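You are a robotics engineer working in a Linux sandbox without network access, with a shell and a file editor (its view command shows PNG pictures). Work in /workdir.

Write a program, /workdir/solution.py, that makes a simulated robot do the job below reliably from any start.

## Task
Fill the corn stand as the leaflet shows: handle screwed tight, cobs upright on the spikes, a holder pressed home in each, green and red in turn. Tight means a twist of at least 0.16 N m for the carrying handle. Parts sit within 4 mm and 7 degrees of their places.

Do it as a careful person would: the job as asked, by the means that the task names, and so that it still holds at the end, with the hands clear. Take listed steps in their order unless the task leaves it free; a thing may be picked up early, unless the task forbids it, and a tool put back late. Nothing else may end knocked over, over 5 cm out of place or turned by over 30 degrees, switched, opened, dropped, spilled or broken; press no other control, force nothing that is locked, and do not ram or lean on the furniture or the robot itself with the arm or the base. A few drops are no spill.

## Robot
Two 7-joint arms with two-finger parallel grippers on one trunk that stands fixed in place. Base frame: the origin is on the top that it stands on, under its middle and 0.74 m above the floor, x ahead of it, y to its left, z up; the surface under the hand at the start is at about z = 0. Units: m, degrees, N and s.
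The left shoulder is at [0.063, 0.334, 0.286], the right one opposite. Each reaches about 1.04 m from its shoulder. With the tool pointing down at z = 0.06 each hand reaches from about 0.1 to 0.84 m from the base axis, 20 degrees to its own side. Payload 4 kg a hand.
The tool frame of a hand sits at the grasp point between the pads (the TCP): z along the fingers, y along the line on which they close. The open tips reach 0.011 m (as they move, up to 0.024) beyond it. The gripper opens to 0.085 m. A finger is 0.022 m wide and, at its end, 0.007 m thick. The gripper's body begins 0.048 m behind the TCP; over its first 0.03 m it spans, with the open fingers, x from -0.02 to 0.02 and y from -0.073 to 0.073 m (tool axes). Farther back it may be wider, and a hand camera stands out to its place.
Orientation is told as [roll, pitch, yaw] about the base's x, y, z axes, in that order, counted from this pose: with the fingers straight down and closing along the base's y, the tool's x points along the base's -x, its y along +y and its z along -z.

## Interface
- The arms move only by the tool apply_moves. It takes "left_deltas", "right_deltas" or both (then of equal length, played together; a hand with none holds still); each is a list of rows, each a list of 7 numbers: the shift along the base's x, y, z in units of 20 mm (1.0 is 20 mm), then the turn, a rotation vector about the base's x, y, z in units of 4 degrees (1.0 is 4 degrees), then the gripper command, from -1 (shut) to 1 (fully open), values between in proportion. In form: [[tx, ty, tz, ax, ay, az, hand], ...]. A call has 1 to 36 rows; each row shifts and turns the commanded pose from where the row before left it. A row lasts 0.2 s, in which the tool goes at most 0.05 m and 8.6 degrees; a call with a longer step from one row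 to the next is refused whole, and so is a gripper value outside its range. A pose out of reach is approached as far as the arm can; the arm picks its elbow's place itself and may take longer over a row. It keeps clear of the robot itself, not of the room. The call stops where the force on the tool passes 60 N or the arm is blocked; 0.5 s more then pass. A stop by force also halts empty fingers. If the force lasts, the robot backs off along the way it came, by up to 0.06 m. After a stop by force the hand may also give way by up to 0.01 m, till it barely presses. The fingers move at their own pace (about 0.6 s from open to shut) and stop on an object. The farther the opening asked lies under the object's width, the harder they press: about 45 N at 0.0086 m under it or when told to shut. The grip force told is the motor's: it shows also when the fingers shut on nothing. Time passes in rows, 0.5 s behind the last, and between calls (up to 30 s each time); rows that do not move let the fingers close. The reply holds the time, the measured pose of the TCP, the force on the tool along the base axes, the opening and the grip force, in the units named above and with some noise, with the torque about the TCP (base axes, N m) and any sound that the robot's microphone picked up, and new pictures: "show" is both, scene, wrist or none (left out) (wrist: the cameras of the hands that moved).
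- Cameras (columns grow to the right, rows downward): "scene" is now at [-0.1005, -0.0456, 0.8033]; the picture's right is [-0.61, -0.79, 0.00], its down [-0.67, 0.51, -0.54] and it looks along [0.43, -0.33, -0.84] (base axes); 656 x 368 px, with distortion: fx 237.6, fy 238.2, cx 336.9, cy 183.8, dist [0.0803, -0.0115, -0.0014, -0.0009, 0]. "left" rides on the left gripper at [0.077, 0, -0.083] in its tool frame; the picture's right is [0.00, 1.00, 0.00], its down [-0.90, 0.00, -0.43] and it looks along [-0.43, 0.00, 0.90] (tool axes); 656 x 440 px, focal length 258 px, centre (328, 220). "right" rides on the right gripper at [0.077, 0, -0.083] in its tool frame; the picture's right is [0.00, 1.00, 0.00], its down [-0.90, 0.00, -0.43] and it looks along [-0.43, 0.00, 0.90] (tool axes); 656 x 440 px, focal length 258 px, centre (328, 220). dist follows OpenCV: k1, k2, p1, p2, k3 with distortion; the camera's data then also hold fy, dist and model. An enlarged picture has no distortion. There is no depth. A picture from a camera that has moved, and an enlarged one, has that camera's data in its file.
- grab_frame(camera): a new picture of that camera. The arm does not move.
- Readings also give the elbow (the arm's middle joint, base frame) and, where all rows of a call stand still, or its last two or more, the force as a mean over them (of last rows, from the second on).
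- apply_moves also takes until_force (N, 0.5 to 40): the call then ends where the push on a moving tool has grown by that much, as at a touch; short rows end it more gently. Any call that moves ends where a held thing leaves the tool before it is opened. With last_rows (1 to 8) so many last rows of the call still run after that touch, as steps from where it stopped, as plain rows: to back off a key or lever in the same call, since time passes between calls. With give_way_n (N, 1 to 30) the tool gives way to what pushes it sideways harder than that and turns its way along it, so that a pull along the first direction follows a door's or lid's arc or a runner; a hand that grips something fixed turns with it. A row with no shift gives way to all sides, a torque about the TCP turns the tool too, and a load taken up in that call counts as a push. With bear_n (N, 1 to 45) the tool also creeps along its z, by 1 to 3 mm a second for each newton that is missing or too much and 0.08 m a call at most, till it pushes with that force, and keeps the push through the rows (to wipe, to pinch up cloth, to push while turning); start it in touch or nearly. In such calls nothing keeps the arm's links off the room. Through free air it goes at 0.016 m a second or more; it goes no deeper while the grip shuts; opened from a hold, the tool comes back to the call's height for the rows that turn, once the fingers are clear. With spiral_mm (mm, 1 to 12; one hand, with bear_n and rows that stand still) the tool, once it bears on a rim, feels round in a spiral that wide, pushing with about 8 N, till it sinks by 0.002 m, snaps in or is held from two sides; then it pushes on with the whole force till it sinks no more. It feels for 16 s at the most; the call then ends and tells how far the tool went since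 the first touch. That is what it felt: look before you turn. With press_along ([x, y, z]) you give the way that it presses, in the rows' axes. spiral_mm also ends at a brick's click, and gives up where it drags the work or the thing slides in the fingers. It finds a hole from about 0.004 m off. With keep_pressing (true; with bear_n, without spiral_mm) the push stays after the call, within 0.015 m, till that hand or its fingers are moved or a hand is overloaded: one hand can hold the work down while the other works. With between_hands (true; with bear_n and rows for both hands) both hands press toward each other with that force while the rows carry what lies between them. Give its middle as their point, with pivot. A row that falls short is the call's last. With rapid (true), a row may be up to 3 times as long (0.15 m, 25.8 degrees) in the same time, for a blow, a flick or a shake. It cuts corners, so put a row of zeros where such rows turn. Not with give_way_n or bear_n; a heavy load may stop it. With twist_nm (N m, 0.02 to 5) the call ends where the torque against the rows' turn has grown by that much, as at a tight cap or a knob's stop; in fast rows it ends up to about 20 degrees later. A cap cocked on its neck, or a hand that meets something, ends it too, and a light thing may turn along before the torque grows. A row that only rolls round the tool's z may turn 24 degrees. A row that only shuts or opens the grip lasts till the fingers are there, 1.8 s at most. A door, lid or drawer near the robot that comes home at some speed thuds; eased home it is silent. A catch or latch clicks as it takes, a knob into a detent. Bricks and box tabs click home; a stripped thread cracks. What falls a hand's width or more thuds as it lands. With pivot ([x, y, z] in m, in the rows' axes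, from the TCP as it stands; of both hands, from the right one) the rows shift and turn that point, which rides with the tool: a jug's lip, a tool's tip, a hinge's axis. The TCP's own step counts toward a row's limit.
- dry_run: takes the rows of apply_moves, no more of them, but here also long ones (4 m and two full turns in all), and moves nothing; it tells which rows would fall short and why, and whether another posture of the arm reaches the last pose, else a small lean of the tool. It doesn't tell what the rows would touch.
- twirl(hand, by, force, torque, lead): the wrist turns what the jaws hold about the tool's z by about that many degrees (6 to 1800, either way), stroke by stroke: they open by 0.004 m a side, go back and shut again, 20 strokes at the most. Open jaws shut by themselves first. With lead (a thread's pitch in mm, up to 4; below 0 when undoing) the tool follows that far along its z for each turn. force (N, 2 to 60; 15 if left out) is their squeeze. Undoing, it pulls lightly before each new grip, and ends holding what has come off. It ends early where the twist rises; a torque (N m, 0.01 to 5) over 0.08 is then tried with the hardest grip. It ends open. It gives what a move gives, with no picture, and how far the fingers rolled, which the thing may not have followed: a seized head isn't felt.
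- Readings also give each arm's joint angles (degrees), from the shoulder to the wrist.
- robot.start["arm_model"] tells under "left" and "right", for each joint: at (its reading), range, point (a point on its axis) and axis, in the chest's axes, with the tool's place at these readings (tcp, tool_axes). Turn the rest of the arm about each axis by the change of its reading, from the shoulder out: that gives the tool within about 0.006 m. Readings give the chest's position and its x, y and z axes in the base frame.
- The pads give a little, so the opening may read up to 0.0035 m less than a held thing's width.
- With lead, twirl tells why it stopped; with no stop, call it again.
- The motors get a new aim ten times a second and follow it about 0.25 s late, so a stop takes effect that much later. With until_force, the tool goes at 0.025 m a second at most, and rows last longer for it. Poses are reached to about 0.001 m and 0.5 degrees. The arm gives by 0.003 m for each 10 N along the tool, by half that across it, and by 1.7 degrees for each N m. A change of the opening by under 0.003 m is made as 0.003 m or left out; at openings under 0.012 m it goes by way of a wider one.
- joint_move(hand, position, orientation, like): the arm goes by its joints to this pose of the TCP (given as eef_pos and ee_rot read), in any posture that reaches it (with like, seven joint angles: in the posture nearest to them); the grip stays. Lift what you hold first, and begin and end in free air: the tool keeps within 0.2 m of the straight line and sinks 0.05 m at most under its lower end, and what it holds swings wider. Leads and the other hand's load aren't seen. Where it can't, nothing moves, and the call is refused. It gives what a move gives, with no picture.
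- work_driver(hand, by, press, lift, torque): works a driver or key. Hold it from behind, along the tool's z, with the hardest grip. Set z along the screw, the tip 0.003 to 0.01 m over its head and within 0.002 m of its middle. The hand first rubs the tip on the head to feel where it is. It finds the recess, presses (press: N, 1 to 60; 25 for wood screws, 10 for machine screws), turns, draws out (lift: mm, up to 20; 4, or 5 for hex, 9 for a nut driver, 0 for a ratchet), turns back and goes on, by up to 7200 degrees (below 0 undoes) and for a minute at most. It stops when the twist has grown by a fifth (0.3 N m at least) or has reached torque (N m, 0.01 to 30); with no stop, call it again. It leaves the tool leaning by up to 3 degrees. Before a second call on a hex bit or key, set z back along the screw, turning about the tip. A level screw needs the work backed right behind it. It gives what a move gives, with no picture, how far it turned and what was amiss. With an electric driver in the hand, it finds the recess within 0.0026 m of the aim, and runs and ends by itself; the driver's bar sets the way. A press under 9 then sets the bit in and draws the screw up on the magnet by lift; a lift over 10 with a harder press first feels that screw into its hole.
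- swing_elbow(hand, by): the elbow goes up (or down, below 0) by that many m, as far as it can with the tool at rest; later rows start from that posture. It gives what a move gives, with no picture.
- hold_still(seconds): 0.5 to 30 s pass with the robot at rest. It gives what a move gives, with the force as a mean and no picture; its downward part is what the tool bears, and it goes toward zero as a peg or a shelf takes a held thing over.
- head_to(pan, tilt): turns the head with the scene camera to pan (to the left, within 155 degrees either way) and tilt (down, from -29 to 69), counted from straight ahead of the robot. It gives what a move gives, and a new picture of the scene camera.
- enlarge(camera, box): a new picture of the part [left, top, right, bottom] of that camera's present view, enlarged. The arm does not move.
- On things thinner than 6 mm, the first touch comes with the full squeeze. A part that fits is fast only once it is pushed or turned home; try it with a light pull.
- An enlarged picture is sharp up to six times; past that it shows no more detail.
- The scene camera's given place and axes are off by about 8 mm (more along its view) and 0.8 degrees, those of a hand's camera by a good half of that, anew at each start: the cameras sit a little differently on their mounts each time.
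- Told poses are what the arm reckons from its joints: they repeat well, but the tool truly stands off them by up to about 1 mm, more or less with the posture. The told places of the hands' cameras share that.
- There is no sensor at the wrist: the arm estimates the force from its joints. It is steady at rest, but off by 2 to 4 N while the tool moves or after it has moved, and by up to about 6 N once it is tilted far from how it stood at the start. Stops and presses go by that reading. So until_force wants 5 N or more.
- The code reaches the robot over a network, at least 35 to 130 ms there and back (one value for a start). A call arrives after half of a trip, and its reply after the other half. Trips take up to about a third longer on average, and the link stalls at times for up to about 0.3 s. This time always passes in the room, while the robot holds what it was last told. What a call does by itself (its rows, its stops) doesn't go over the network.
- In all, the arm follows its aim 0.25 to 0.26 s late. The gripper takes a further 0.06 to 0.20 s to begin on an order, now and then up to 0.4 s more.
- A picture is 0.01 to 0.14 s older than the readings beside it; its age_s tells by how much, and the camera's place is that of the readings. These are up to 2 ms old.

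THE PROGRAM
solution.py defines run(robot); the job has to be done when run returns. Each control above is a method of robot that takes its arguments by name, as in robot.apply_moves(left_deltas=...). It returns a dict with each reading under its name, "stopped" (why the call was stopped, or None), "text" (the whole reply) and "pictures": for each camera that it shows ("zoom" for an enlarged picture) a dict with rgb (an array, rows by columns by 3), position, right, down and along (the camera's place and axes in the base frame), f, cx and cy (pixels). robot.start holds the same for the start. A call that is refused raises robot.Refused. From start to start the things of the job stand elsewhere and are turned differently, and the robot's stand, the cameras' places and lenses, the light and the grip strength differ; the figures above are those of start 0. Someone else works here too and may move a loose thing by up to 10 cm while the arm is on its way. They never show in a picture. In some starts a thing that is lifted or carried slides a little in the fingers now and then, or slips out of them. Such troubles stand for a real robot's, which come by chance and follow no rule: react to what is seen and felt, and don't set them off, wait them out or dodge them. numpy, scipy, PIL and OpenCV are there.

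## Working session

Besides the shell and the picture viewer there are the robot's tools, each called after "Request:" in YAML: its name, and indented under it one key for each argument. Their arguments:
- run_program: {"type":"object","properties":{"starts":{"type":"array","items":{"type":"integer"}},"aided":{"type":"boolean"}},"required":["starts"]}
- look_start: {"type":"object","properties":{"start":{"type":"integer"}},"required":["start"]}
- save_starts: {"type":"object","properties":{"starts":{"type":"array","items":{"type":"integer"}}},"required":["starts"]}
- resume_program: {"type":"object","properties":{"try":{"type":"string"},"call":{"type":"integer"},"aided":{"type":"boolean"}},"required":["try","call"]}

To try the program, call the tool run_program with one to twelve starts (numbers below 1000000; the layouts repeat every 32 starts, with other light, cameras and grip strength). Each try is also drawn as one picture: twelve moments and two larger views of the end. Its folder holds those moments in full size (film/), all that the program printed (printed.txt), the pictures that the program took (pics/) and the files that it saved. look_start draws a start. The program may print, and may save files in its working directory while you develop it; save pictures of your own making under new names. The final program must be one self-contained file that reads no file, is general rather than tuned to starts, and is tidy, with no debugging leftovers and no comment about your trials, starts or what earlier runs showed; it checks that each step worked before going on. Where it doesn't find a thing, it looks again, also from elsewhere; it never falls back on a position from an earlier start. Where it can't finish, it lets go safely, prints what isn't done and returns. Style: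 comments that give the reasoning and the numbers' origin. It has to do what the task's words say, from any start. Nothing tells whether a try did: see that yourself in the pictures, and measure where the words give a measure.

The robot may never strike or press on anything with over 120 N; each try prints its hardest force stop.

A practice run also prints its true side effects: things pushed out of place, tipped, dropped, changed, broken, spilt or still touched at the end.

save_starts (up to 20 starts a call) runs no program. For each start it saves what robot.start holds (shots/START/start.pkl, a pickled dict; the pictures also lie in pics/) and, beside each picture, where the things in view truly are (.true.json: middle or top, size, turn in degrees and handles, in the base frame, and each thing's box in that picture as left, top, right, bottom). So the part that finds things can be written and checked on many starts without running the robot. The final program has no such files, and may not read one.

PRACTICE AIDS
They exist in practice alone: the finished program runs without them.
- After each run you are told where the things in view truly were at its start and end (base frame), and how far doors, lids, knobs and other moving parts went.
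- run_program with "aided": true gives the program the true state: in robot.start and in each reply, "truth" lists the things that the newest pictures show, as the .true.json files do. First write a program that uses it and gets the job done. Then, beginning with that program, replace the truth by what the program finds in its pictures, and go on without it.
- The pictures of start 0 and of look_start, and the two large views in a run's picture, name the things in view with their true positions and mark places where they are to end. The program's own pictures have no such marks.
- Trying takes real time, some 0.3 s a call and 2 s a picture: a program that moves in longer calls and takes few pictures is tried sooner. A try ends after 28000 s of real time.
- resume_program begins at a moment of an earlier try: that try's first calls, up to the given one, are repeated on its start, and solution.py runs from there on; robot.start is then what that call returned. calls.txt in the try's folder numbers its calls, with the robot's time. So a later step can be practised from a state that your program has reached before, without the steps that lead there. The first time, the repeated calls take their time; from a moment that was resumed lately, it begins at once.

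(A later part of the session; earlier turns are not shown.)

Request:
run_program:
  starts: [5035,5036,5037,5038,5039,5040,5041,5042,5043,5044,5045,5046]

```text
start 5035: the program ran to its end; ended at 1211 s after 536 calls; force stops 0; side effects: none; picture: runs/061_start5035/film.png
truly, at the start (base frame, m): corn stand middle [0.31, -0.57, 0.02], turned -90.0 degrees; corn cob middle [0.246, -0.243, 0.038], turned -88.0 degrees; corn cob middle [0.248, -0.311, 0.038], turned -48.0 degrees; corn cob middle [0.25, -0.379, 0.038], turned -8.0 degrees; corn cob middle [0.327, -0.241, 0.038], turned 32.0 degrees; corn cob middle [0.332, -0.376, 0.038], turned 72.0 degrees; corn cob middle [0.409, -0.238, 0.038], turned 112.0 degrees; corn cob middle [0.412, -0.306, 0.038], turned 152.0 degrees; corn cob middle [0.414, -0.374, 0.038], turned -168.0 degrees; carrying handle middle [0.381, -0.817, 0.101], turned 89.0 degrees; green corn holder middle [0.469, -0.545, 0.01], turned -123.0 degrees; green corn holder middle [0.211, -0.735, 0.01], turned -165.0 degrees; green corn holder middle [0.143, -0.574, 0.01], turned -107.0 degrees; green corn holder middle [0.473, -0.885, 0.01], turned -76.0 degrees; red corn holder middle [0.463, -0.667, 0.01], turned 56.0 degrees; red corn holder middle [0.162, -0.663, 0.01], turned -47.0 degrees
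truly, at the end (base frame, m): corn stand middle [0.311, -0.57, 0.02], turned -90.0 degrees; corn cob middle [0.367, -0.516, 0.042], turned -123.0 degrees; corn cob middle [0.367, -0.626, 0.042], turned -166.0 degrees; corn cob middle [0.39, -0.57, 0.042], turned -23.0 degrees; corn cob middle [0.256, -0.626, 0.042], turned 37.0 degrees; corn cob middle [0.311, -0.649, 0.042], turned -43.0 degrees; corn cob middle [0.257, -0.515, 0.042], turned 67.0 degrees; corn cob middle [0.234, -0.571, 0.042], turned 146.0 degrees; corn cob middle [0.312, -0.493, 0.042], turned -174.0 degrees; carrying handle middle [0.311, -0.57, 0.093], turned 62.0 degrees; green corn holder middle [0.311, -0.649, 0.085], turned -175.0 degrees; green corn holder middle [0.39, -0.57, 0.085], turned 72.0 degrees; green corn holder middle [0.234, -0.571, 0.086], turned -111.0 degrees; green corn holder middle [0.312, -0.493, 0.085], turned 95.0 degrees; red corn holder middle [0.256, -0.626, 0.085], turned -150.0 degrees; red corn holder middle [0.367, -0.626, 0.085], turned 44.0 degrees
Done: the handle is tight, and all cobs and holders show in their places.

start 5036: the program ran to its end; ended at 1242 s after 504 calls; force stops 0; side effects: none; picture: runs/061_start5036/film.png
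truly, at the start (base frame, m): corn stand middle [0.282, -0.373, 0.02], turned -90.0 degrees; corn cob middle [0.276, -0.06, 0.038], turned -88.0 degrees; corn cob middle [0.278, -0.128, 0.038], turned -48.0 degrees; corn cob middle [0.28, -0.196, 0.038], turned -8.0 degrees; corn cob middle [0.358, -0.058, 0.038], turned 32.0 degrees; corn cob middle [0.362, -0.194, 0.038], turned 72.0 degrees; corn cob middle [0.44, -0.055, 0.038], turned 112.0 degrees; corn cob middle [0.442, -0.123, 0.038], turned 152.0 degrees; corn cob middle [0.444, -0.191, 0.038], turned -168.0 degrees; carrying handle middle [0.37, -0.61, 0.101], turned 90.0 degrees; green corn holder middle [0.324, -0.754, 0.01], turned 5.0 degrees; green corn holder middle [0.152, -0.738, 0.01], turned 152.0 degrees; green corn holder middle [0.455, -0.545, 0.01], turned 129.0 degrees; green corn holder middle [0.488, -0.715, 0.01], turned -45.0 degrees; red corn holder middle [0.442, -0.413, 0.01], turned 170.0 degrees; red corn holder middle [0.451, -0.629, 0.01], turned -164.0 degrees
truly, at the end (base frame, m): corn stand middle [0.282, -0.373, 0.02], turned -90.0 degrees; corn cob middle [0.204, -0.373, 0.042], turned 52.0 degrees; corn cob middle [0.282, -0.295, 0.042], turned -93.0 degrees; corn cob middle [0.338, -0.429, 0.042], turned -83.0 degrees; corn cob middle [0.361, -0.374, 0.042], turned -4.0 degrees; corn cob middle [0.227, -0.317, 0.042], turned 172.0 degrees; corn cob middle [0.227, -0.428, 0.042], turned 92.0 degrees; corn cob middle [0.338, -0.318, 0.042], turned 152.0 degrees; corn cob middle [0.282, -0.451, 0.042], turned 93.0 degrees; carrying handle middle [0.282, -0.373, 0.093], turned 147.0 degrees; green corn holder middle [0.282, -0.295, 0.085], turned 131.0 degrees;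 green corn holder middle [0.204, -0.373, 0.085], turned -114.0 degrees; green corn holder middle [0.282, -0.451, 0.085], turned -98.0 degrees; green corn holder middle [0.361, -0.374, 0.085], turned -78.0 degrees; red corn holder middle [0.227, -0.428, 0.085], turned -135.0 degrees; red corn holder middle [0.227, -0.317, 0.085], turned 104.0 degrees
Done: the handle is tight, and all cobs and holders show in their places.

start 5037: the program ran to its end; ended at 1081 s after 502 calls; force stops 0; side effects: none; picture: runs/061_start5037/film.png
truly, at the start (base frame, m): corn stand middle [0.308, -0.568, 0.02], turned -92.0 degrees; corn cob middle [0.272, -0.243, 0.038], turned -94.0 degrees; corn cob middle [0.267, -0.311, 0.038], turned -54.0 degrees; corn cob middle [0.261, -0.379, 0.038], turned -14.0 degrees; corn cob middle [0.354, -0.249, 0.038], turned 26.0 degrees; corn cob middle [0.343, -0.385, 0.038], turned 66.0 degrees; corn cob middle [0.435, -0.256, 0.038], turned 106.0 degrees; corn cob middle [0.43, -0.323, 0.038], turned 146.0 degrees; corn cob middle [0.425, -0.391, 0.038], turned -174.0 degrees; carrying handle middle [0.37, -0.81, 0.101], turned 90.0 degrees; green corn holder middle [0.486, -0.613, 0.01], turned -48.0 degrees; green corn holder middle [0.459, -0.781, 0.01], turned 131.0 degrees; green corn holder middle [0.14, -0.644, 0.01], turned -170.0 degrees; green corn holder middle [0.092, -0.795, 0.01], turned 171.0 degrees; red corn holder middle [0.502, -0.907, 0.01], turned -58.0 degrees; red corn holder middle [0.485, -0.722, 0.01], turned 143.0 degrees
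truly, at the end (base frame, m): corn stand middle [0.309, -0.569, 0.02], turned -92.0 degrees; corn cob middle [0.366, -0.515, 0.042], turned -130.0 degrees; corn cob middle [0.362, -0.625, 0.042], turned -160.0 degrees; corn cob middle [0.387, -0.571, 0.042], turned -30.0 degrees; corn cob middle [0.252, -0.623, 0.042], turned 41.0 degrees; corn cob middle [0.307, -0.647, 0.042], turned 75.0 degrees; corn cob middle [0.255, -0.512, 0.042], turned 61.0 degrees; corn cob middle [0.23, -0.567, 0.042], turned 141.0 degrees; corn cob middle [0.312, -0.49, 0.042], turned 146.0 degrees; carrying handle middle [0.309, -0.569, 0.093], turned 153.0 degrees; green corn holder middle [0.307, -0.647, 0.085], turned -125.0 degrees; green corn holder middle [0.387, -0.571, 0.085], turned 66.0 degrees; green corn holder middle [0.312, -0.49, 0.085], turned 40.0 degrees; green corn holder middle [0.23, -0.567, 0.085], turned -104.0 degrees; red corn holder middle [0.366, -0.514, 0.085], turned 59.0 degrees; red corn holder middle [0.255, -0.512, 0.085], turned 21.0 degrees
Done: the handle is tight, and all cobs and holders show in their places.

start 5038: the program ran to its end; ended at 1305 s after 575 calls; force stops 0; side effects: none; picture: runs/061_start5038/film.png
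truly, at the start (base frame, m): corn stand middle [0.31, -0.57, 0.02], turned -90.0 degrees; corn cob middle [0.191, -0.255, 0.038], turned -90.0 degrees; corn cob middle [0.192, -0.323, 0.038], turned -50.0 degrees; corn cob middle [0.192, -0.391, 0.038], turned -10.0 degrees; corn cob middle [0.273, -0.254, 0.038], turned 30.0 degrees; corn cob middle [0.274, -0.39, 0.038], turned 70.0 degrees; corn cob middle [0.355, -0.254, 0.038], turned 110.0 degrees; corn cob middle [0.356, -0.322, 0.038], turned 150.0 degrees; corn cob middle [0.356, -0.39, 0.038], turned -170.0 degrees; carrying handle middle [0.343, -0.807, 0.101], turned 88.0 degrees; green corn holder middle [0.368, -0.973, 0.01], turned -150.0 degrees; green corn holder middle [0.264, -0.99, 0.01], turned -179.0 degrees; green corn holder middle [0.463, -0.677, 0.01], turned -15.0 degrees; red corn holder middle [0.071, -0.602, 0.01], turned -143.0 degrees; red corn holder middle [0.093, -0.866, 0.01], turned -16.0 degrees; red corn holder middle [0.142, -0.704, 0.01], turned -69.0 degrees
truly, at the end (base frame, m): corn stand middle [0.31, -0.57, 0.02], turned -90.0 degrees; corn cob middle [0.365, -0.514, 0.042], turned -124.0 degrees; corn cob middle [0.388, -0.569, 0.042], turned -179.0 degrees; corn cob middle [0.365, -0.626, 0.042], turned 36.0 degrees; corn cob middle [0.254, -0.625, 0.042], turned -40.0 degrees; corn cob middle [0.309, -0.649, 0.042], turned 11.0 degrees; corn cob middle [0.254, -0.516, 0.042], turned 66.0 degrees; corn cob middle [0.309, -0.492, 0.042], turned 52.0 degrees; corn cob middle [0.231, -0.571, 0.042], turned -175.0 degrees; carrying handle middle [0.31, -0.57, 0.093], turned 112.0 degrees; green corn holder middle [0.309, -0.492, 0.085], turned 22.0 degrees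; green corn holder middle [0.231, -0.571, 0.085], turned -130.0 degrees; green corn holder middle [0.309, -0.649, 0.085], turned -140.0 degrees; green corn holder middle [0.388, -0.569, 0.085], turned 40.0 degrees; red corn holder middle [0.254, -0.516, 0.085], turned 38.0 degrees; red corn holder middle [0.365, -0.626, 0.085], turned -140.0 degrees
Trouble: the fingers shut on nothing
Done: the handle is tight, and all cobs and holders show in their places.

start 5039: the program ran to its end; ended at 1148 s after 518 calls; force stops 0; side effects: none; picture: runs/061_start5039/film.png
truly, at the start (base frame, m): corn stand middle [0.31, -0.37, 0.02], turned -90.0 degrees; corn cob middle [0.252, -0.049, 0.038], turned -95.0 degrees; corn cob middle [0.245, -0.117, 0.038], turned -55.0 degrees; corn cob middle [0.239, -0.184, 0.038], turned -15.0 degrees; corn cob middle [0.333, -0.057, 0.038], turned 25.0 degrees; corn cob middle [0.32, -0.192, 0.038], turned 65.0 degrees; corn cob middle [0.415, -0.065, 0.038], turned 105.0 degrees; corn cob middle [0.408, -0.132, 0.038], turned 145.0 degrees; corn cob middle [0.402, -0.2, 0.038], turned -175.0 degrees; carrying handle middle [0.37, -0.61, 0.101], turned 90.0 degrees; green corn holder middle [0.478, -0.423, 0.01], turned -90.0 degrees; green corn holder middle [0.124, -0.647, 0.01], turned -94.0 degrees; red corn holder middle [0.494, -0.676, 0.01], turned -79.0 degrees; red corn holder middle [0.214, -0.674, 0.01], turned -156.0 degrees; red corn holder middle [0.16, -0.705, 0.01], turned -57.0 degrees; red corn holder middle [0.476, -0.509, 0.01], turned 149.0 degrees
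truly, at the end (base frame, m): corn stand middle [0.31, -0.37, 0.02], turned -90.0 degrees; corn cob middle [0.232, -0.371, 0.042], turned 44.0 degrees; corn cob middle [0.255, -0.315, 0.042], turned -105.0 degrees; corn cob middle [0.365, -0.426, 0.042], turned -135.0 degrees; corn cob middle [0.366, -0.315, 0.042], turned 24.0 degrees; corn cob middle [0.389, -0.371, 0.042], turned -1.0 degrees; corn cob middle [0.255, -0.426, 0.042], turned 124.0 degrees; corn cob middle [0.311, -0.449, 0.042], turned 89.0 degrees; corn cob middle [0.311, -0.292, 0.042], turned 180.0 degrees; carrying handle middle [0.31, -0.37, 0.093], turned 157.0 degrees; green corn holder middle [0.311, -0.292, 0.085], turned 63.0 degrees; green corn holder middle [0.389, -0.371, 0.085], turned -84.0 degrees; green corn holder middle [0.232, -0.371, 0.085], turned -124.0 degrees; green corn holder middle [0.311, -0.449, 0.085], turned -72.0 degrees; red corn holder middle [0.255, -0.426, 0.085], turned -122.0 degrees; red corn holder middle [0.255, -0.315, 0.085], turned 114.0 degrees
Done: the handle is tight, and all cobs and holders show in their places.

start 5040: the program ran to its end; ended at 1302 s after 560 calls; force stops 0; side effects: none; picture: runs/061_start5040/film.png
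truly, at the start (base frame, m): corn stand middle [0.31, -0.37, 0.02], turned -90.0 degrees; corn cob middle [0.267, -0.041, 0.038], turned -91.0 degrees; corn cob middle [0.266, -0.109, 0.038], turned -51.0 degrees; corn cob middle [0.265, -0.177, 0.038], turned -11.0 degrees; corn cob middle [0.349, -0.042, 0.038], turned 29.0 degrees; corn cob middle [0.347, -0.178, 0.038], turned 69.0 degrees; corn cob middle [0.431, -0.044, 0.038], turned 109.0 degrees; corn cob middle [0.43, -0.112, 0.038], turned 149.0 degrees; corn cob middle [0.429, -0.18, 0.038], turned -171.0 degrees; carrying handle middle [0.37, -0.61, 0.101], turned 90.0 degrees; green corn holder middle [0.316, -0.769, 0.01], turned -172.0 degrees; green corn holder middle [0.217, -0.527, 0.01], turned 10.0 degrees; green corn holder middle [0.454, -0.567, 0.01], turned -30.0 degrees; red corn holder middle [0.26, -0.756, 0.01], turned -99.0 degrees; red corn holder middle [0.165, -0.33, 0.01], turned 153.0 degrees; red corn holder middle [0.498, -0.667, 0.01], turned 152.0 degrees
truly, at the end (base frame, m): corn stand middle [0.31, -0.37, 0.02], turned -90.0 degrees; corn cob middle [0.231, -0.37, 0.042], turned 33.0 degrees; corn cob middle [0.388, -0.37, 0.042], turned -136.0 degrees; corn cob middle [0.365, -0.426, 0.042], turned 48.0 degrees; corn cob middle [0.309, -0.449, 0.042], turned -36.0 degrees; corn cob middle [0.366, -0.315, 0.042], turned 69.0 degrees; corn cob middle [0.254, -0.314, 0.042], turned 44.0 degrees; corn cob middle [0.31, -0.291, 0.042], turned 159.0 degrees; corn cob middle [0.254, -0.425, 0.042], turned -167.0 degrees; carrying handle middle [0.31, -0.37, 0.093], turned 152.0 degrees; green corn holder middle [0.388, -0.37, 0.085], turned -21.0 degrees; green corn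 holder middle [0.231, -0.37, 0.085], turned -119.0 degrees; green corn holder middle [0.309, -0.449, 0.085], turned -115.0 degrees; green corn holder middle [0.31, -0.291, 0.085], turned 61.0 degrees; red corn holder middle [0.366, -0.315, 0.085], turned 62.0 degrees; red corn holder middle [0.254, -0.314, 0.085], turned 111.0 degrees
Done: the handle is tight, and all cobs and holders show in their places.

start 5041: the program ran to its end; ended at 1576 s after 696 calls; force stops 0; side effects: none; picture: runs/061_start5041/film.png
truly, at the start (base frame, m): corn stand middle [0.31, -0.37, 0.02], turned -90.0 degrees; corn cob middle [0.225, -0.054, 0.038], turned -87.0 degrees; corn cob middle [0.229, -0.122, 0.038], turned -47.0 degrees; corn cob middle [0.232, -0.19, 0.038], turned -7.0 degrees; corn cob middle [0.307, -0.05, 0.038], turned 33.0 degrees; corn cob middle [0.314, -0.186, 0.038], turned 73.0 degrees; corn cob middle [0.389, -0.046, 0.038], turned 113.0 degrees; corn cob middle [0.392, -0.114, 0.038], turned 153.0 degrees; corn cob middle [0.396, -0.182, 0.038], turned -167.0 degrees; carrying handle middle [0.37, -0.61, 0.101], turned 90.0 degrees; green corn holder middle [0.424, -0.524, 0.01], turned 172.0 degrees; green corn holder middle [0.464, -0.434, 0.01], turned -116.0 degrees; green corn holder middle [0.063, -0.654, 0.01], turned -88.0 degrees; green corn holder middle [0.333, -0.77, 0.01], turned -170.0 degrees; red corn holder middle [0.251, -0.765, 0.01], turned 173.0 degrees; red corn holder middle [0.477, -0.514, 0.01], turned 68.0 degrees
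truly, at the end (base frame, m): corn stand middle [0.31, -0.37, 0.02], turned -90.0 degrees; corn cob middle [0.232, -0.37, 0.042], turned 53.0 degrees; corn cob middle [0.389, -0.37, 0.042], turned -143.0 degrees; corn cob middle [0.366, -0.426, 0.042], turned -127.0 degrees; corn cob middle [0.31, -0.448, 0.042], turned -33.0 degrees; corn cob middle [0.366, -0.314, 0.042], turned 116.0 degrees; corn cob middle [0.255, -0.425, 0.042], turned 121.0 degrees; corn cob middle [0.31, -0.291, 0.042], turned 178.0 degrees; corn cob middle [0.255, -0.314, 0.042], turned -173.0 degrees; carrying handle middle [0.31, -0.37, 0.093], turned 104.0 degrees; green corn holder middle [0.31, -0.291, 0.085], turned 47.0 degrees; green corn holder middle [0.232, -0.369, 0.085], turned -112.0 degrees; green corn holder middle [0.31, -0.448, 0.085], turned -80.0 degrees; green corn holder middle [0.389, -0.37, 0.085], turned -87.0 degrees; red corn holder middle [0.255, -0.314, 0.086], turned 115.0 degrees; red corn holder middle [0.366, -0.426, 0.085], turned -89.0 degrees
Trouble: the cob part slipped out of the fingers
Trouble: the fingers shut on nothing
Trouble: the red part slipped out of the fingers
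Trouble: the red part slipped out of the fingers
Done: the handle is tight, and all cobs and holders show in their places.

start 5042: the program ran to its end; ended at 1285 s after 565 calls; force stops 0; side effects: none; picture: runs/061_start5042/film.png
truly, at the start (base frame, m): corn stand middle [0.31, -0.37, 0.02], turned -90.0 degrees; corn cob middle [0.231, -0.059, 0.038], turned -85.0 degrees; corn cob middle [0.237, -0.126, 0.038], turned -45.0 degrees; corn cob middle [0.243, -0.194, 0.038], turned -5.0 degrees; corn cob middle [0.313, -0.052, 0.038], turned 35.0 degrees; corn cob middle [0.324, -0.187, 0.038], turned 75.0 degrees; corn cob middle [0.394, -0.045, 0.038], turned 115.0 degrees; corn cob middle [0.4, -0.112, 0.038], turned 155.0 degrees; corn cob middle [0.406, -0.18, 0.038], turned -165.0 degrees; carrying handle middle [0.37, -0.61, 0.101], turned 90.0 degrees; green corn holder middle [0.473, -0.675, 0.01], turned -45.0 degrees; green corn holder middle [0.125, -0.72, 0.01], turned 135.0 degrees; green corn holder middle [0.464, -0.473, 0.01], turned -98.0 degrees; green corn holder middle [0.074, -0.566, 0.01], turned -147.0 degrees; red corn holder middle [0.277, -0.497, 0.01], turned -38.0 degrees; red corn holder middle [0.267, -0.787, 0.01], turned -79.0 degrees
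truly, at the end (base frame, m): corn stand middle [0.31, -0.37, 0.02], turned -90.0 degrees; corn cob middle [0.231, -0.371, 0.042], turned 55.0 degrees; corn cob middle [0.254, -0.315, 0.042], turned -94.0 degrees; corn cob middle [0.365, -0.426, 0.042], turned 25.0 degrees; corn cob middle [0.365, -0.316, 0.042], turned 35.0 degrees; corn cob middle [0.387, -0.371, 0.042], turned 10.0 degrees; corn cob middle [0.254, -0.426, 0.042], turned 120.0 degrees; corn cob middle [0.309, -0.292, 0.042], turned 180.0 degrees; corn cob middle [0.309, -0.449, 0.042], turned 140.0 degrees; carrying handle middle [0.31, -0.37, 0.093], turned 149.0 degrees; green corn holder middle [0.309, -0.449, 0.085], turned -98.0 degrees; green corn holder middle [0.231, -0.371, 0.085], turned -118.0 degrees; green corn holder middle [0.387, -0.371, 0.085], turned -71.0 degrees; green corn holder middle [0.309, -0.292, 0.085], turned 78.0 degrees; red corn holder middle [0.365, -0.316, 0.085], turned -53.0 degrees; red corn holder middle [0.254, -0.316, 0.085], turned 102.0 degrees
Trouble: the hand met something on its way down
Done: the handle is tight, and all cobs and holders show in their places.

start 5043: the program ran to its end; ended at 1202 s after 535 calls; force stops 0; side effects: none; picture: runs/061_start5043/film.png
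truly, at the start (base frame, m): corn stand middle [0.31, -0.37, 0.02], turned -90.0 degrees; corn cob middle [0.202, -0.044, 0.038], turned -88.0 degrees; corn cob middle [0.204, -0.112, 0.038], turned -48.0 degrees; corn cob middle [0.206, -0.18, 0.038], turned -8.0 degrees; corn cob middle [0.284, -0.042, 0.038], turned 32.0 degrees; corn cob middle [0.288, -0.178, 0.038], turned 72.0 degrees; corn cob middle [0.366, -0.04, 0.038], turned 112.0 degrees; corn cob middle [0.368, -0.108, 0.038], turned 152.0 degrees; corn cob middle [0.369, -0.176, 0.038], turned -168.0 degrees; carrying handle middle [0.37, -0.61, 0.101], turned 90.0 degrees; green corn holder middle [0.141, -0.735, 0.01], turned -10.0 degrees; green corn holder middle [0.088, -0.447, 0.01], turned -111.0 degrees; green corn holder middle [0.477, -0.697, 0.01], turned -37.0 degrees; green corn holder middle [0.178, -0.542, 0.01], turned -44.0 degrees; red corn holder middle [0.444, -0.55, 0.01], turned -34.0 degrees; red corn holder middle [0.097, -0.575, 0.01], turned -171.0 degrees
truly, at the end (base frame, m): corn stand middle [0.31, -0.37, 0.02], turned -90.0 degrees; corn cob middle [0.311, -0.449, 0.042], turned -173.0 degrees; corn cob middle [0.388, -0.37, 0.042], turned -134.0 degrees; corn cob middle [0.366, -0.426, 0.042], turned 8.0 degrees; corn cob middle [0.254, -0.315, 0.042], turned -78.0 degrees; corn cob middle [0.365, -0.315, 0.042], turned 72.0 degrees; corn cob middle [0.255, -0.426, 0.042], turned 131.0 degrees; corn cob middle [0.232, -0.371, 0.042], turned -53.0 degrees; corn cob middle [0.309, -0.292, 0.042], turned 166.0 degrees; carrying handle middle [0.31, -0.37, 0.093], turned 97.0 degrees; green corn holder middle [0.311, -0.449, 0.085], turned -82.0 degrees; green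 corn holder middle [0.309, -0.292, 0.085], turned 80.0 degrees; green corn holder middle [0.232, -0.371, 0.085], turned -129.0 degrees; green corn holder middle [0.388, -0.37, 0.085], turned -78.0 degrees; red corn holder middle [0.254, -0.315, 0.085], turned 101.0 degrees; red corn holder middle [0.255, -0.426, 0.085], turned 167.0 degrees
Done: the handle is tight, and all cobs and holders show in their places.

start 5044: the program ran to its end; ended at 1305 s after 553 calls; force stops 0; side effects: none; picture: runs/061_start5044/film.png
truly, at the start (base frame, m): corn stand middle [0.31, -0.37, 0.02], turned -90.0 degrees; corn cob middle [0.263, -0.042, 0.038], turned -92.0 degrees; corn cob middle [0.26, -0.11, 0.038], turned -52.0 degrees; corn cob middle [0.257, -0.178, 0.038], turned -12.0 degrees; corn cob middle [0.345, -0.045, 0.038], turned 28.0 degrees; corn cob middle [0.339, -0.181, 0.038], turned 68.0 degrees; corn cob middle [0.426, -0.048, 0.038], turned 108.0 degrees; corn cob middle [0.424, -0.116, 0.038], turned 148.0 degrees; corn cob middle [0.421, -0.184, 0.038], turned -172.0 degrees; carrying handle middle [0.412, -0.61, 0.101], turned 91.0 degrees; green corn holder middle [0.16, -0.317, 0.01], turned -146.0 degrees; green corn holder middle [0.126, -0.755, 0.01], turned -109.0 degrees; green corn holder middle [0.206, -0.759, 0.01], turned 131.0 degrees; green corn holder middle [0.113, -0.619, 0.01], turned -178.0 degrees; red corn holder middle [0.474, -0.294, 0.01], turned 21.0 degrees; red corn holder middle [0.05, -0.529, 0.01], turned 105.0 degrees
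truly, at the end (base frame, m): corn stand middle [0.31, -0.37, 0.02], turned -90.0 degrees; corn cob middle [0.233, -0.371, 0.042], turned 33.0 degrees; corn cob middle [0.389, -0.371, 0.042], turned -147.0 degrees; corn cob middle [0.366, -0.426, 0.042], turned -103.0 degrees; corn cob middle [0.311, -0.449, 0.042], turned -36.0 degrees; corn cob middle [0.366, -0.316, 0.042], turned 68.0 degrees; corn cob middle [0.255, -0.315, 0.042], turned 43.0 degrees; corn cob middle [0.255, -0.426, 0.042], turned -177.0 degrees; corn cob middle [0.311, -0.293, 0.042], turned -132.0 degrees; carrying handle middle [0.31, -0.37, 0.093], turned 99.0 degrees; green corn holder middle [0.389, -0.371, 0.085], turned -75.0 degrees; green corn holder middle [0.311, -0.449, 0.085], turned -98.0 degrees; green corn holder middle [0.233, -0.371, 0.086], turned -119.0 degrees; green corn holder middle [0.311, -0.293, 0.085], turned 79.0 degrees; red corn holder middle [0.366, -0.316, 0.085], turned 62.0 degrees; red corn holder middle [0.255, -0.426, 0.085], turned -132.0 degrees
Done: the handle is tight, and all cobs and holders show in their places.

start 5045: the program ran to its end; ended at 1293 s after 584 calls; force stops 0; side effects: none; picture: runs/061_start5045/film.png
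truly, at the start (base frame, m): corn stand middle [0.31, -0.57, 0.02], turned -90.0 degrees; corn cob middle [0.259, -0.239, 0.038], turned -90.0 degrees; corn cob middle [0.259, -0.307, 0.038], turned -50.0 degrees; corn cob middle [0.26, -0.375, 0.038], turned -10.0 degrees; corn cob middle [0.341, -0.239, 0.038], turned 30.0 degrees; corn cob middle [0.342, -0.375, 0.038], turned 70.0 degrees; corn cob middle [0.423, -0.238, 0.038], turned 110.0 degrees; corn cob middle [0.423, -0.306, 0.038], turned 150.0 degrees; corn cob middle [0.424, -0.374, 0.038], turned -170.0 degrees; carrying handle middle [0.37, -0.81, 0.101], turned 90.0 degrees; green corn holder middle [0.312, -0.975, 0.01], turned -13.0 degrees; green corn holder middle [0.461, -0.629, 0.01], turned 66.0 degrees; green corn holder middle [0.464, -0.841, 0.01], turned 166.0 degrees; green corn holder middle [0.086, -0.8, 0.01], turned -114.0 degrees; red corn holder middle [0.181, -0.81, 0.01], turned 130.0 degrees; red corn holder middle [0.455, -0.729, 0.01], turned -49.0 degrees
truly, at the end (base frame, m): corn stand middle [0.31, -0.57, 0.02], turned -90.0 degrees; corn cob middle [0.366, -0.515, 0.042], turned -125.0 degrees; corn cob middle [0.366, -0.626, 0.042], turned -20.0 degrees; corn cob middle [0.389, -0.57, 0.042], turned -25.0 degrees; corn cob middle [0.255, -0.626, 0.042], turned 45.0 degrees; corn cob middle [0.31, -0.649, 0.042], turned -9.0 degrees; corn cob middle [0.256, -0.515, 0.042], turned 66.0 degrees; corn cob middle [0.232, -0.571, 0.042], turned 145.0 degrees; corn cob middle [0.311, -0.492, 0.042], turned 140.0 degrees; carrying handle middle [0.31, -0.57, 0.093], turned 114.0 degrees; green corn holder middle [0.311, -0.492, 0.085], turned 21.0 degrees; green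 corn holder middle [0.389, -0.57, 0.085], turned 45.0 degrees; green corn holder middle [0.31, -0.649, 0.085], turned -139.0 degrees; green corn holder middle [0.232, -0.571, 0.085], turned -52.0 degrees; red corn holder middle [0.366, -0.515, 0.085], turned 30.0 degrees; red corn holder middle [0.256, -0.515, 0.085], turned -80.0 degrees
Trouble: the red part slipped out of the fingers
Done: the handle is tight, and all cobs and holders show in their places.

start 5046: the program ran to its end; ended at 1244 s after 571 calls; force stops 0; side effects: none; picture: runs/061_start5046/film.png
truly, at the start (base frame, m): corn stand middle [0.31, -0.37, 0.02], turned -90.0 degrees; corn cob middle [0.239, -0.054, 0.038], turned -85.0 degrees; corn cob middle [0.244, -0.122, 0.038], turned -45.0 degrees; corn cob middle [0.25, -0.189, 0.038], turned -5.0 degrees; corn cob middle [0.32, -0.047, 0.038], turned 35.0 degrees; corn cob middle [0.331, -0.183, 0.038], turned 75.0 degrees; corn cob middle [0.402, -0.04, 0.038], turned 115.0 degrees; corn cob middle [0.408, -0.108, 0.038], turned 155.0 degrees; corn cob middle [0.413, -0.176, 0.038], turned -165.0 degrees; carrying handle middle [0.37, -0.61, 0.101], turned 90.0 degrees; green corn holder middle [0.371, -0.753, 0.01], turned -134.0 degrees; green corn holder middle [0.467, -0.337, 0.01], turned -166.0 degrees; green corn holder middle [0.118, -0.56, 0.01], turned -77.0 degrees; green corn holder middle [0.156, -0.466, 0.01], turned -110.0 degrees; red corn holder middle [0.149, -0.65, 0.01], turned -129.0 degrees; red corn holder middle [0.472, -0.466, 0.01], turned 171.0 degrees
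truly, at the end (base frame, m): corn stand middle [0.31, -0.37, 0.02], turned -90.0 degrees; corn cob middle [0.232, -0.371, 0.042], turned 55.0 degrees; corn cob middle [0.389, -0.371, 0.042], turned -142.0 degrees; corn cob middle [0.366, -0.426, 0.042], turned -110.0 degrees; corn cob middle [0.311, -0.449, 0.042], turned -31.0 degrees; corn cob middle [0.366, -0.315, 0.042], turned 75.0 degrees; corn cob middle [0.31, -0.293, 0.042], turned 140.0 degrees; corn cob middle [0.256, -0.315, 0.042], turned 105.0 degrees; corn cob middle [0.256, -0.426, 0.042], turned -160.0 degrees; carrying handle middle [0.31, -0.37, 0.093], turned 153.0 degrees; green corn holder middle [0.389, -0.371, 0.085], turned -81.0 degrees; green corn holder middle [0.232, -0.371, 0.085], turned -118.0 degrees; green corn holder middle [0.31, -0.293, 0.085], turned 79.0 degrees; green corn holder middle [0.311, -0.449, 0.085], turned -82.0 degrees; red corn holder middle [0.366, -0.315, 0.085], turned 63.0 degrees; red corn holder middle [0.256, -0.426, 0.085], turned 7.0 degrees
Trouble: the red part slipped out of the fingers
Done: the handle is tight, and all cobs and holders show in their places.
```

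```bash
cd /workdir && ls runs/061_start5035 runs/061_start5035/film && python - <<'E'
import cv2,glob,numpy as np
ims=[]
for s in range(5035,5047):
    fs=sorted(glob.glob(f'runs/061_start{s}/pics/*.png'))
    im=cv2.imread(fs[-1]); im=cv2.resize(im,(492,330))
    cv2.putText(im,f'{s} {fs[-1].split("/")[-1]}',(5,18),0,0.6,(255,255,255),2)
    ims.append(im)
cv2.imwrite('/tmp/ends.png',np.vstack([np.hstack(ims[i:i+4]) for i in range(0,12,4)]))
E
```

```text
runs/061_start5035:
calls.txt
film
film.png
pics
printed.txt
solution.py

runs/061_start5035/film:
00_0s.png
01_26s.png
02_67s.png
03_94s.png
04_166s.png
05_285s.png
06_397s.png
07_496s.png
08_614s.png
09_771s.png
10_1062s.png
11_1211s.png
```

View /tmp/ends.png

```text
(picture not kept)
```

```bash
cd /workdir && grep -n "twirl" -B22 -A25 src/f_job.py | sed -n 1,120p; for s in 5035 5036 5041; do grep -i -A1 "twirl" runs/061_start$s/calls.txt | cut -c1-260 | head -8; done
```

```text
473-        self.travel(self.grasp)
474-        room.filled = others
475-        room.aside.pop(spike, None)
476-        self.take_hold(self.grasp)
477-        self.origin, self.held = cob, cob.moved(np.linalg.inv(self.arm.pose))
478-        self.rise()
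479-        if spot is None:
480-            self.arm.snapped = False
481-            stop = self.insert(seat)
482-            self.press(PUSHES["cob"])
483-            self.let_go(stop.opening)
484-        else:
485-            self.put_down(self.carry_over(spot))
486-            room.aside[spike] = spot
487-        if spot is None and self.review(stack[-1]):
488-            raise Trouble("a cob doesn't show back on its spike")
489-        room.filled = others + stack
490-        return True
491-
492-    def screw_tight(self):
493-        """Turn the handle till the twist is there. Its thread is about four turns long."""
494-        for _ in range(5):
495:            self.arm.reading = self.robot.twirl(hand="right", by=720, force=30, torque=TWIST,
496-                                                lead=THREAD_PITCH_MM)
497-            self.arm.aim, self.arm.jaws = self.arm.pose, self.arm.opening
498-            if "torque asked" in self.arm.reading["text"]:
499-                return
500-            if self.arm.opening < EMPTY:
501-                break
502-        raise Trouble("the handle doesn't get tight")
503-
504-    # ---- The steps ---------------------------------------------------------------------------
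505-    def fill(self, seat):
506-        """Bring a part of the right kind into a seat, make it fast, and see that it is there."""
507-        kind, again = seat[0], seat in self.room.filled
508-        self.arm.snapped = False
509-        if again:
510-            # An attempt that was broken off has left the part there, but maybe 12 mm proud.
511-            self.room.filled.remove(seat)
512-            part = self.room.seated(seat).moved(shifted(np.eye(4), 0.006 * UP))
513-            stop = self.planner.choose(seating_grasps(part), self.room.obstacles(), self.arm.joints)
514-            self.arm.grip(needed(stop, "grasp").opening)
515-            self.take_hold(stop)
516-            self.check_width(kind)
517-        else:
518-            for part in list(self.room.loose):
519-                if self.planner.hems_in(seat, part):
520-                    self.shift(part)
51 165.6 s twirl
52 235.3 s twirl
53 236.3 s apply_moves
44 149.3 s twirl
45 218.6 s twirl
46 219.6 s apply_moves
106 291.3 s twirl
107 360.5 s twirl
108 361.5 s apply_moves
```

View /workdir/runs/061_start5041/film.png

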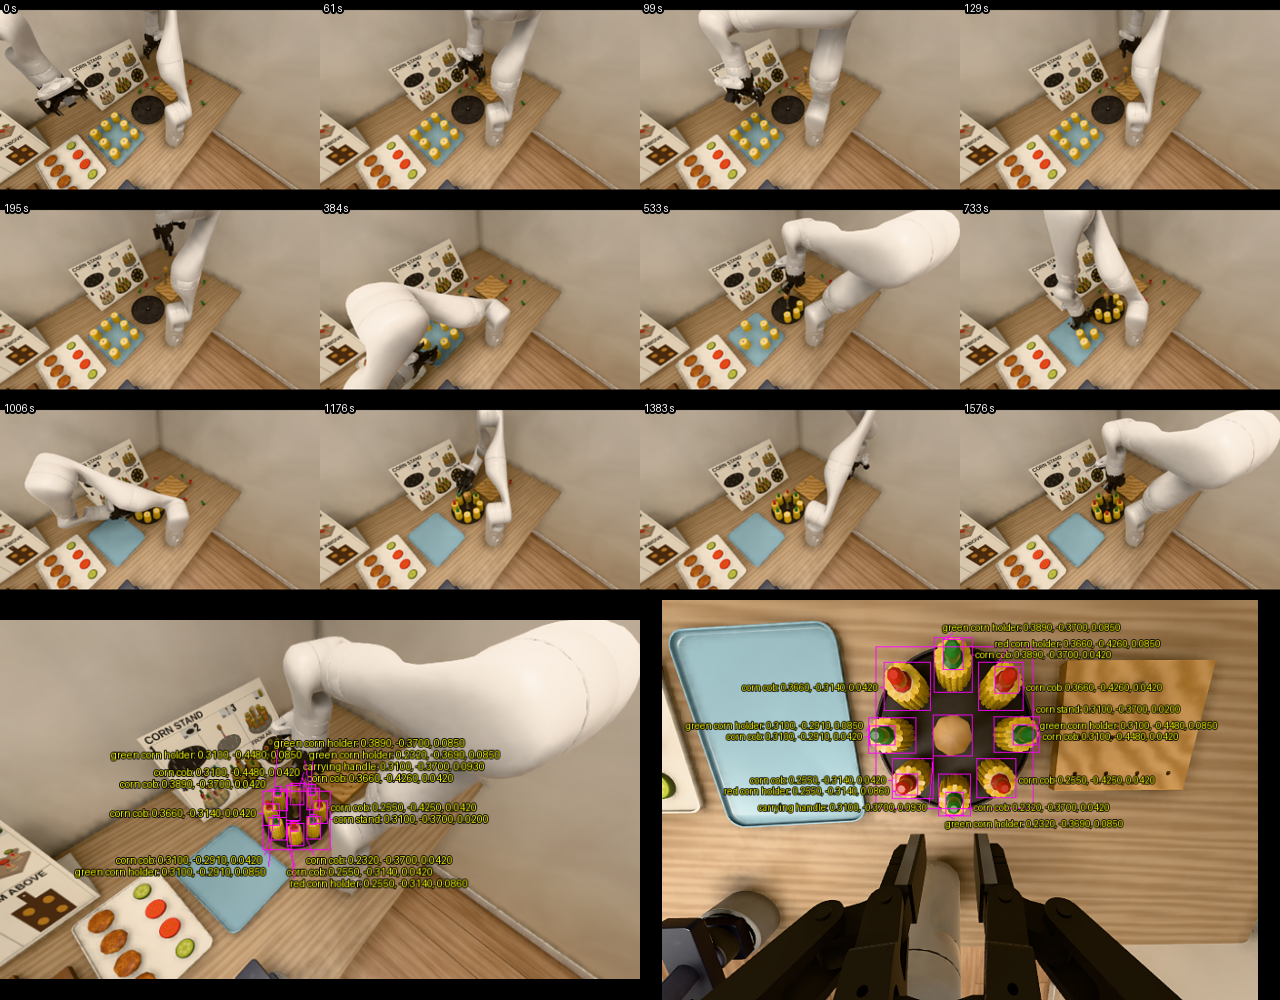

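```bash
cd /workdir && grep -n "TWIST\b" src/*.py | head -3; grep -n "met something on its way down" -B22 -A8 src/f_job.py | cut -c1-130; cat runs/061_start5042/printed.txt | head; sed -n 1,5p runs/061_start5042/calls.txt; grep -v -E "apply_moves$|enlarge$|grab_frame$|dry_run$|joint_move$" runs/061_start5042/calls.txt | cut -c1-170 | head -60
```

```text
src/f_job.py:11:TWIST = 0.26        # N m: the 0.16 asked for, with room for the error of that reading
src/f_job.py:495:            self.arm.reading = self.robot.twirl(hand="right", by=720, force=30, torque=TWIST,
285-        """Measure a doubtful part in enlarged pictures from three sides; it may be propped up."""
286-        views = []
287-        for way in (0, 120, 240):
288-            # To the picture's left and right, neither its edge nor the fingers cut the part off.
289-            stop = self.planner.viewpoint(part.middle - 0.09 * heading(way), self.arm.joints, None,
290-                                          way + np.array([-120, -90, -60, 60, 90, 120]))
291-            if stop:
292-                self.travel(stop, 0.0)
293-                views.append(self.look(around(part, 0.03)))
294-        views = self.room.showing_loose(views, part)
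295-        if not views:
296-            return replace(part, examined=True)
297-        guesses = [part]
298-        if part.kind != "handle":
299-            guesses += self.room.guesses(views[0], views[0].project(part.belly), part.kind)
300-        return replace(best_fit(views, guesses, 0.012, propped=len(views) > 1), examined=True)
301-
302-    # ---- Handling ----------------------------------------------------------------------------
303-    def take_hold(self, grasp):
304-        self.arm.jaws = grasp.opening
305-        self.travel(grasp)
306-        if self.lower(grasp.pose) > 0.002:
307:            raise Trouble("the hand met something on its way down")
308-        self.arm.grip(0.0)
309-        if self.arm.opening < grasp.width / 2:
310-            raise Trouble("the fingers shut on nothing")
311-
312-    def approach(self, part, plan):
313-        """Go over a part as plan says for it; gives the part as it was seen last, and the grasp."""
314-        grasp = needed(plan(part), "grasp")
315-        for _ in range(3):
Trouble: the hand met something on its way down
Done: the handle is tight, and all cobs and holders show in their places.
1 1.2 s apply_moves
2 4.7 s apply_moves
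3 5.4 s apply_moves
4 13.6 s joint_move
5 13.6 s grab_frame
66 221.6 s twirl
67 291.7 s twirl
```

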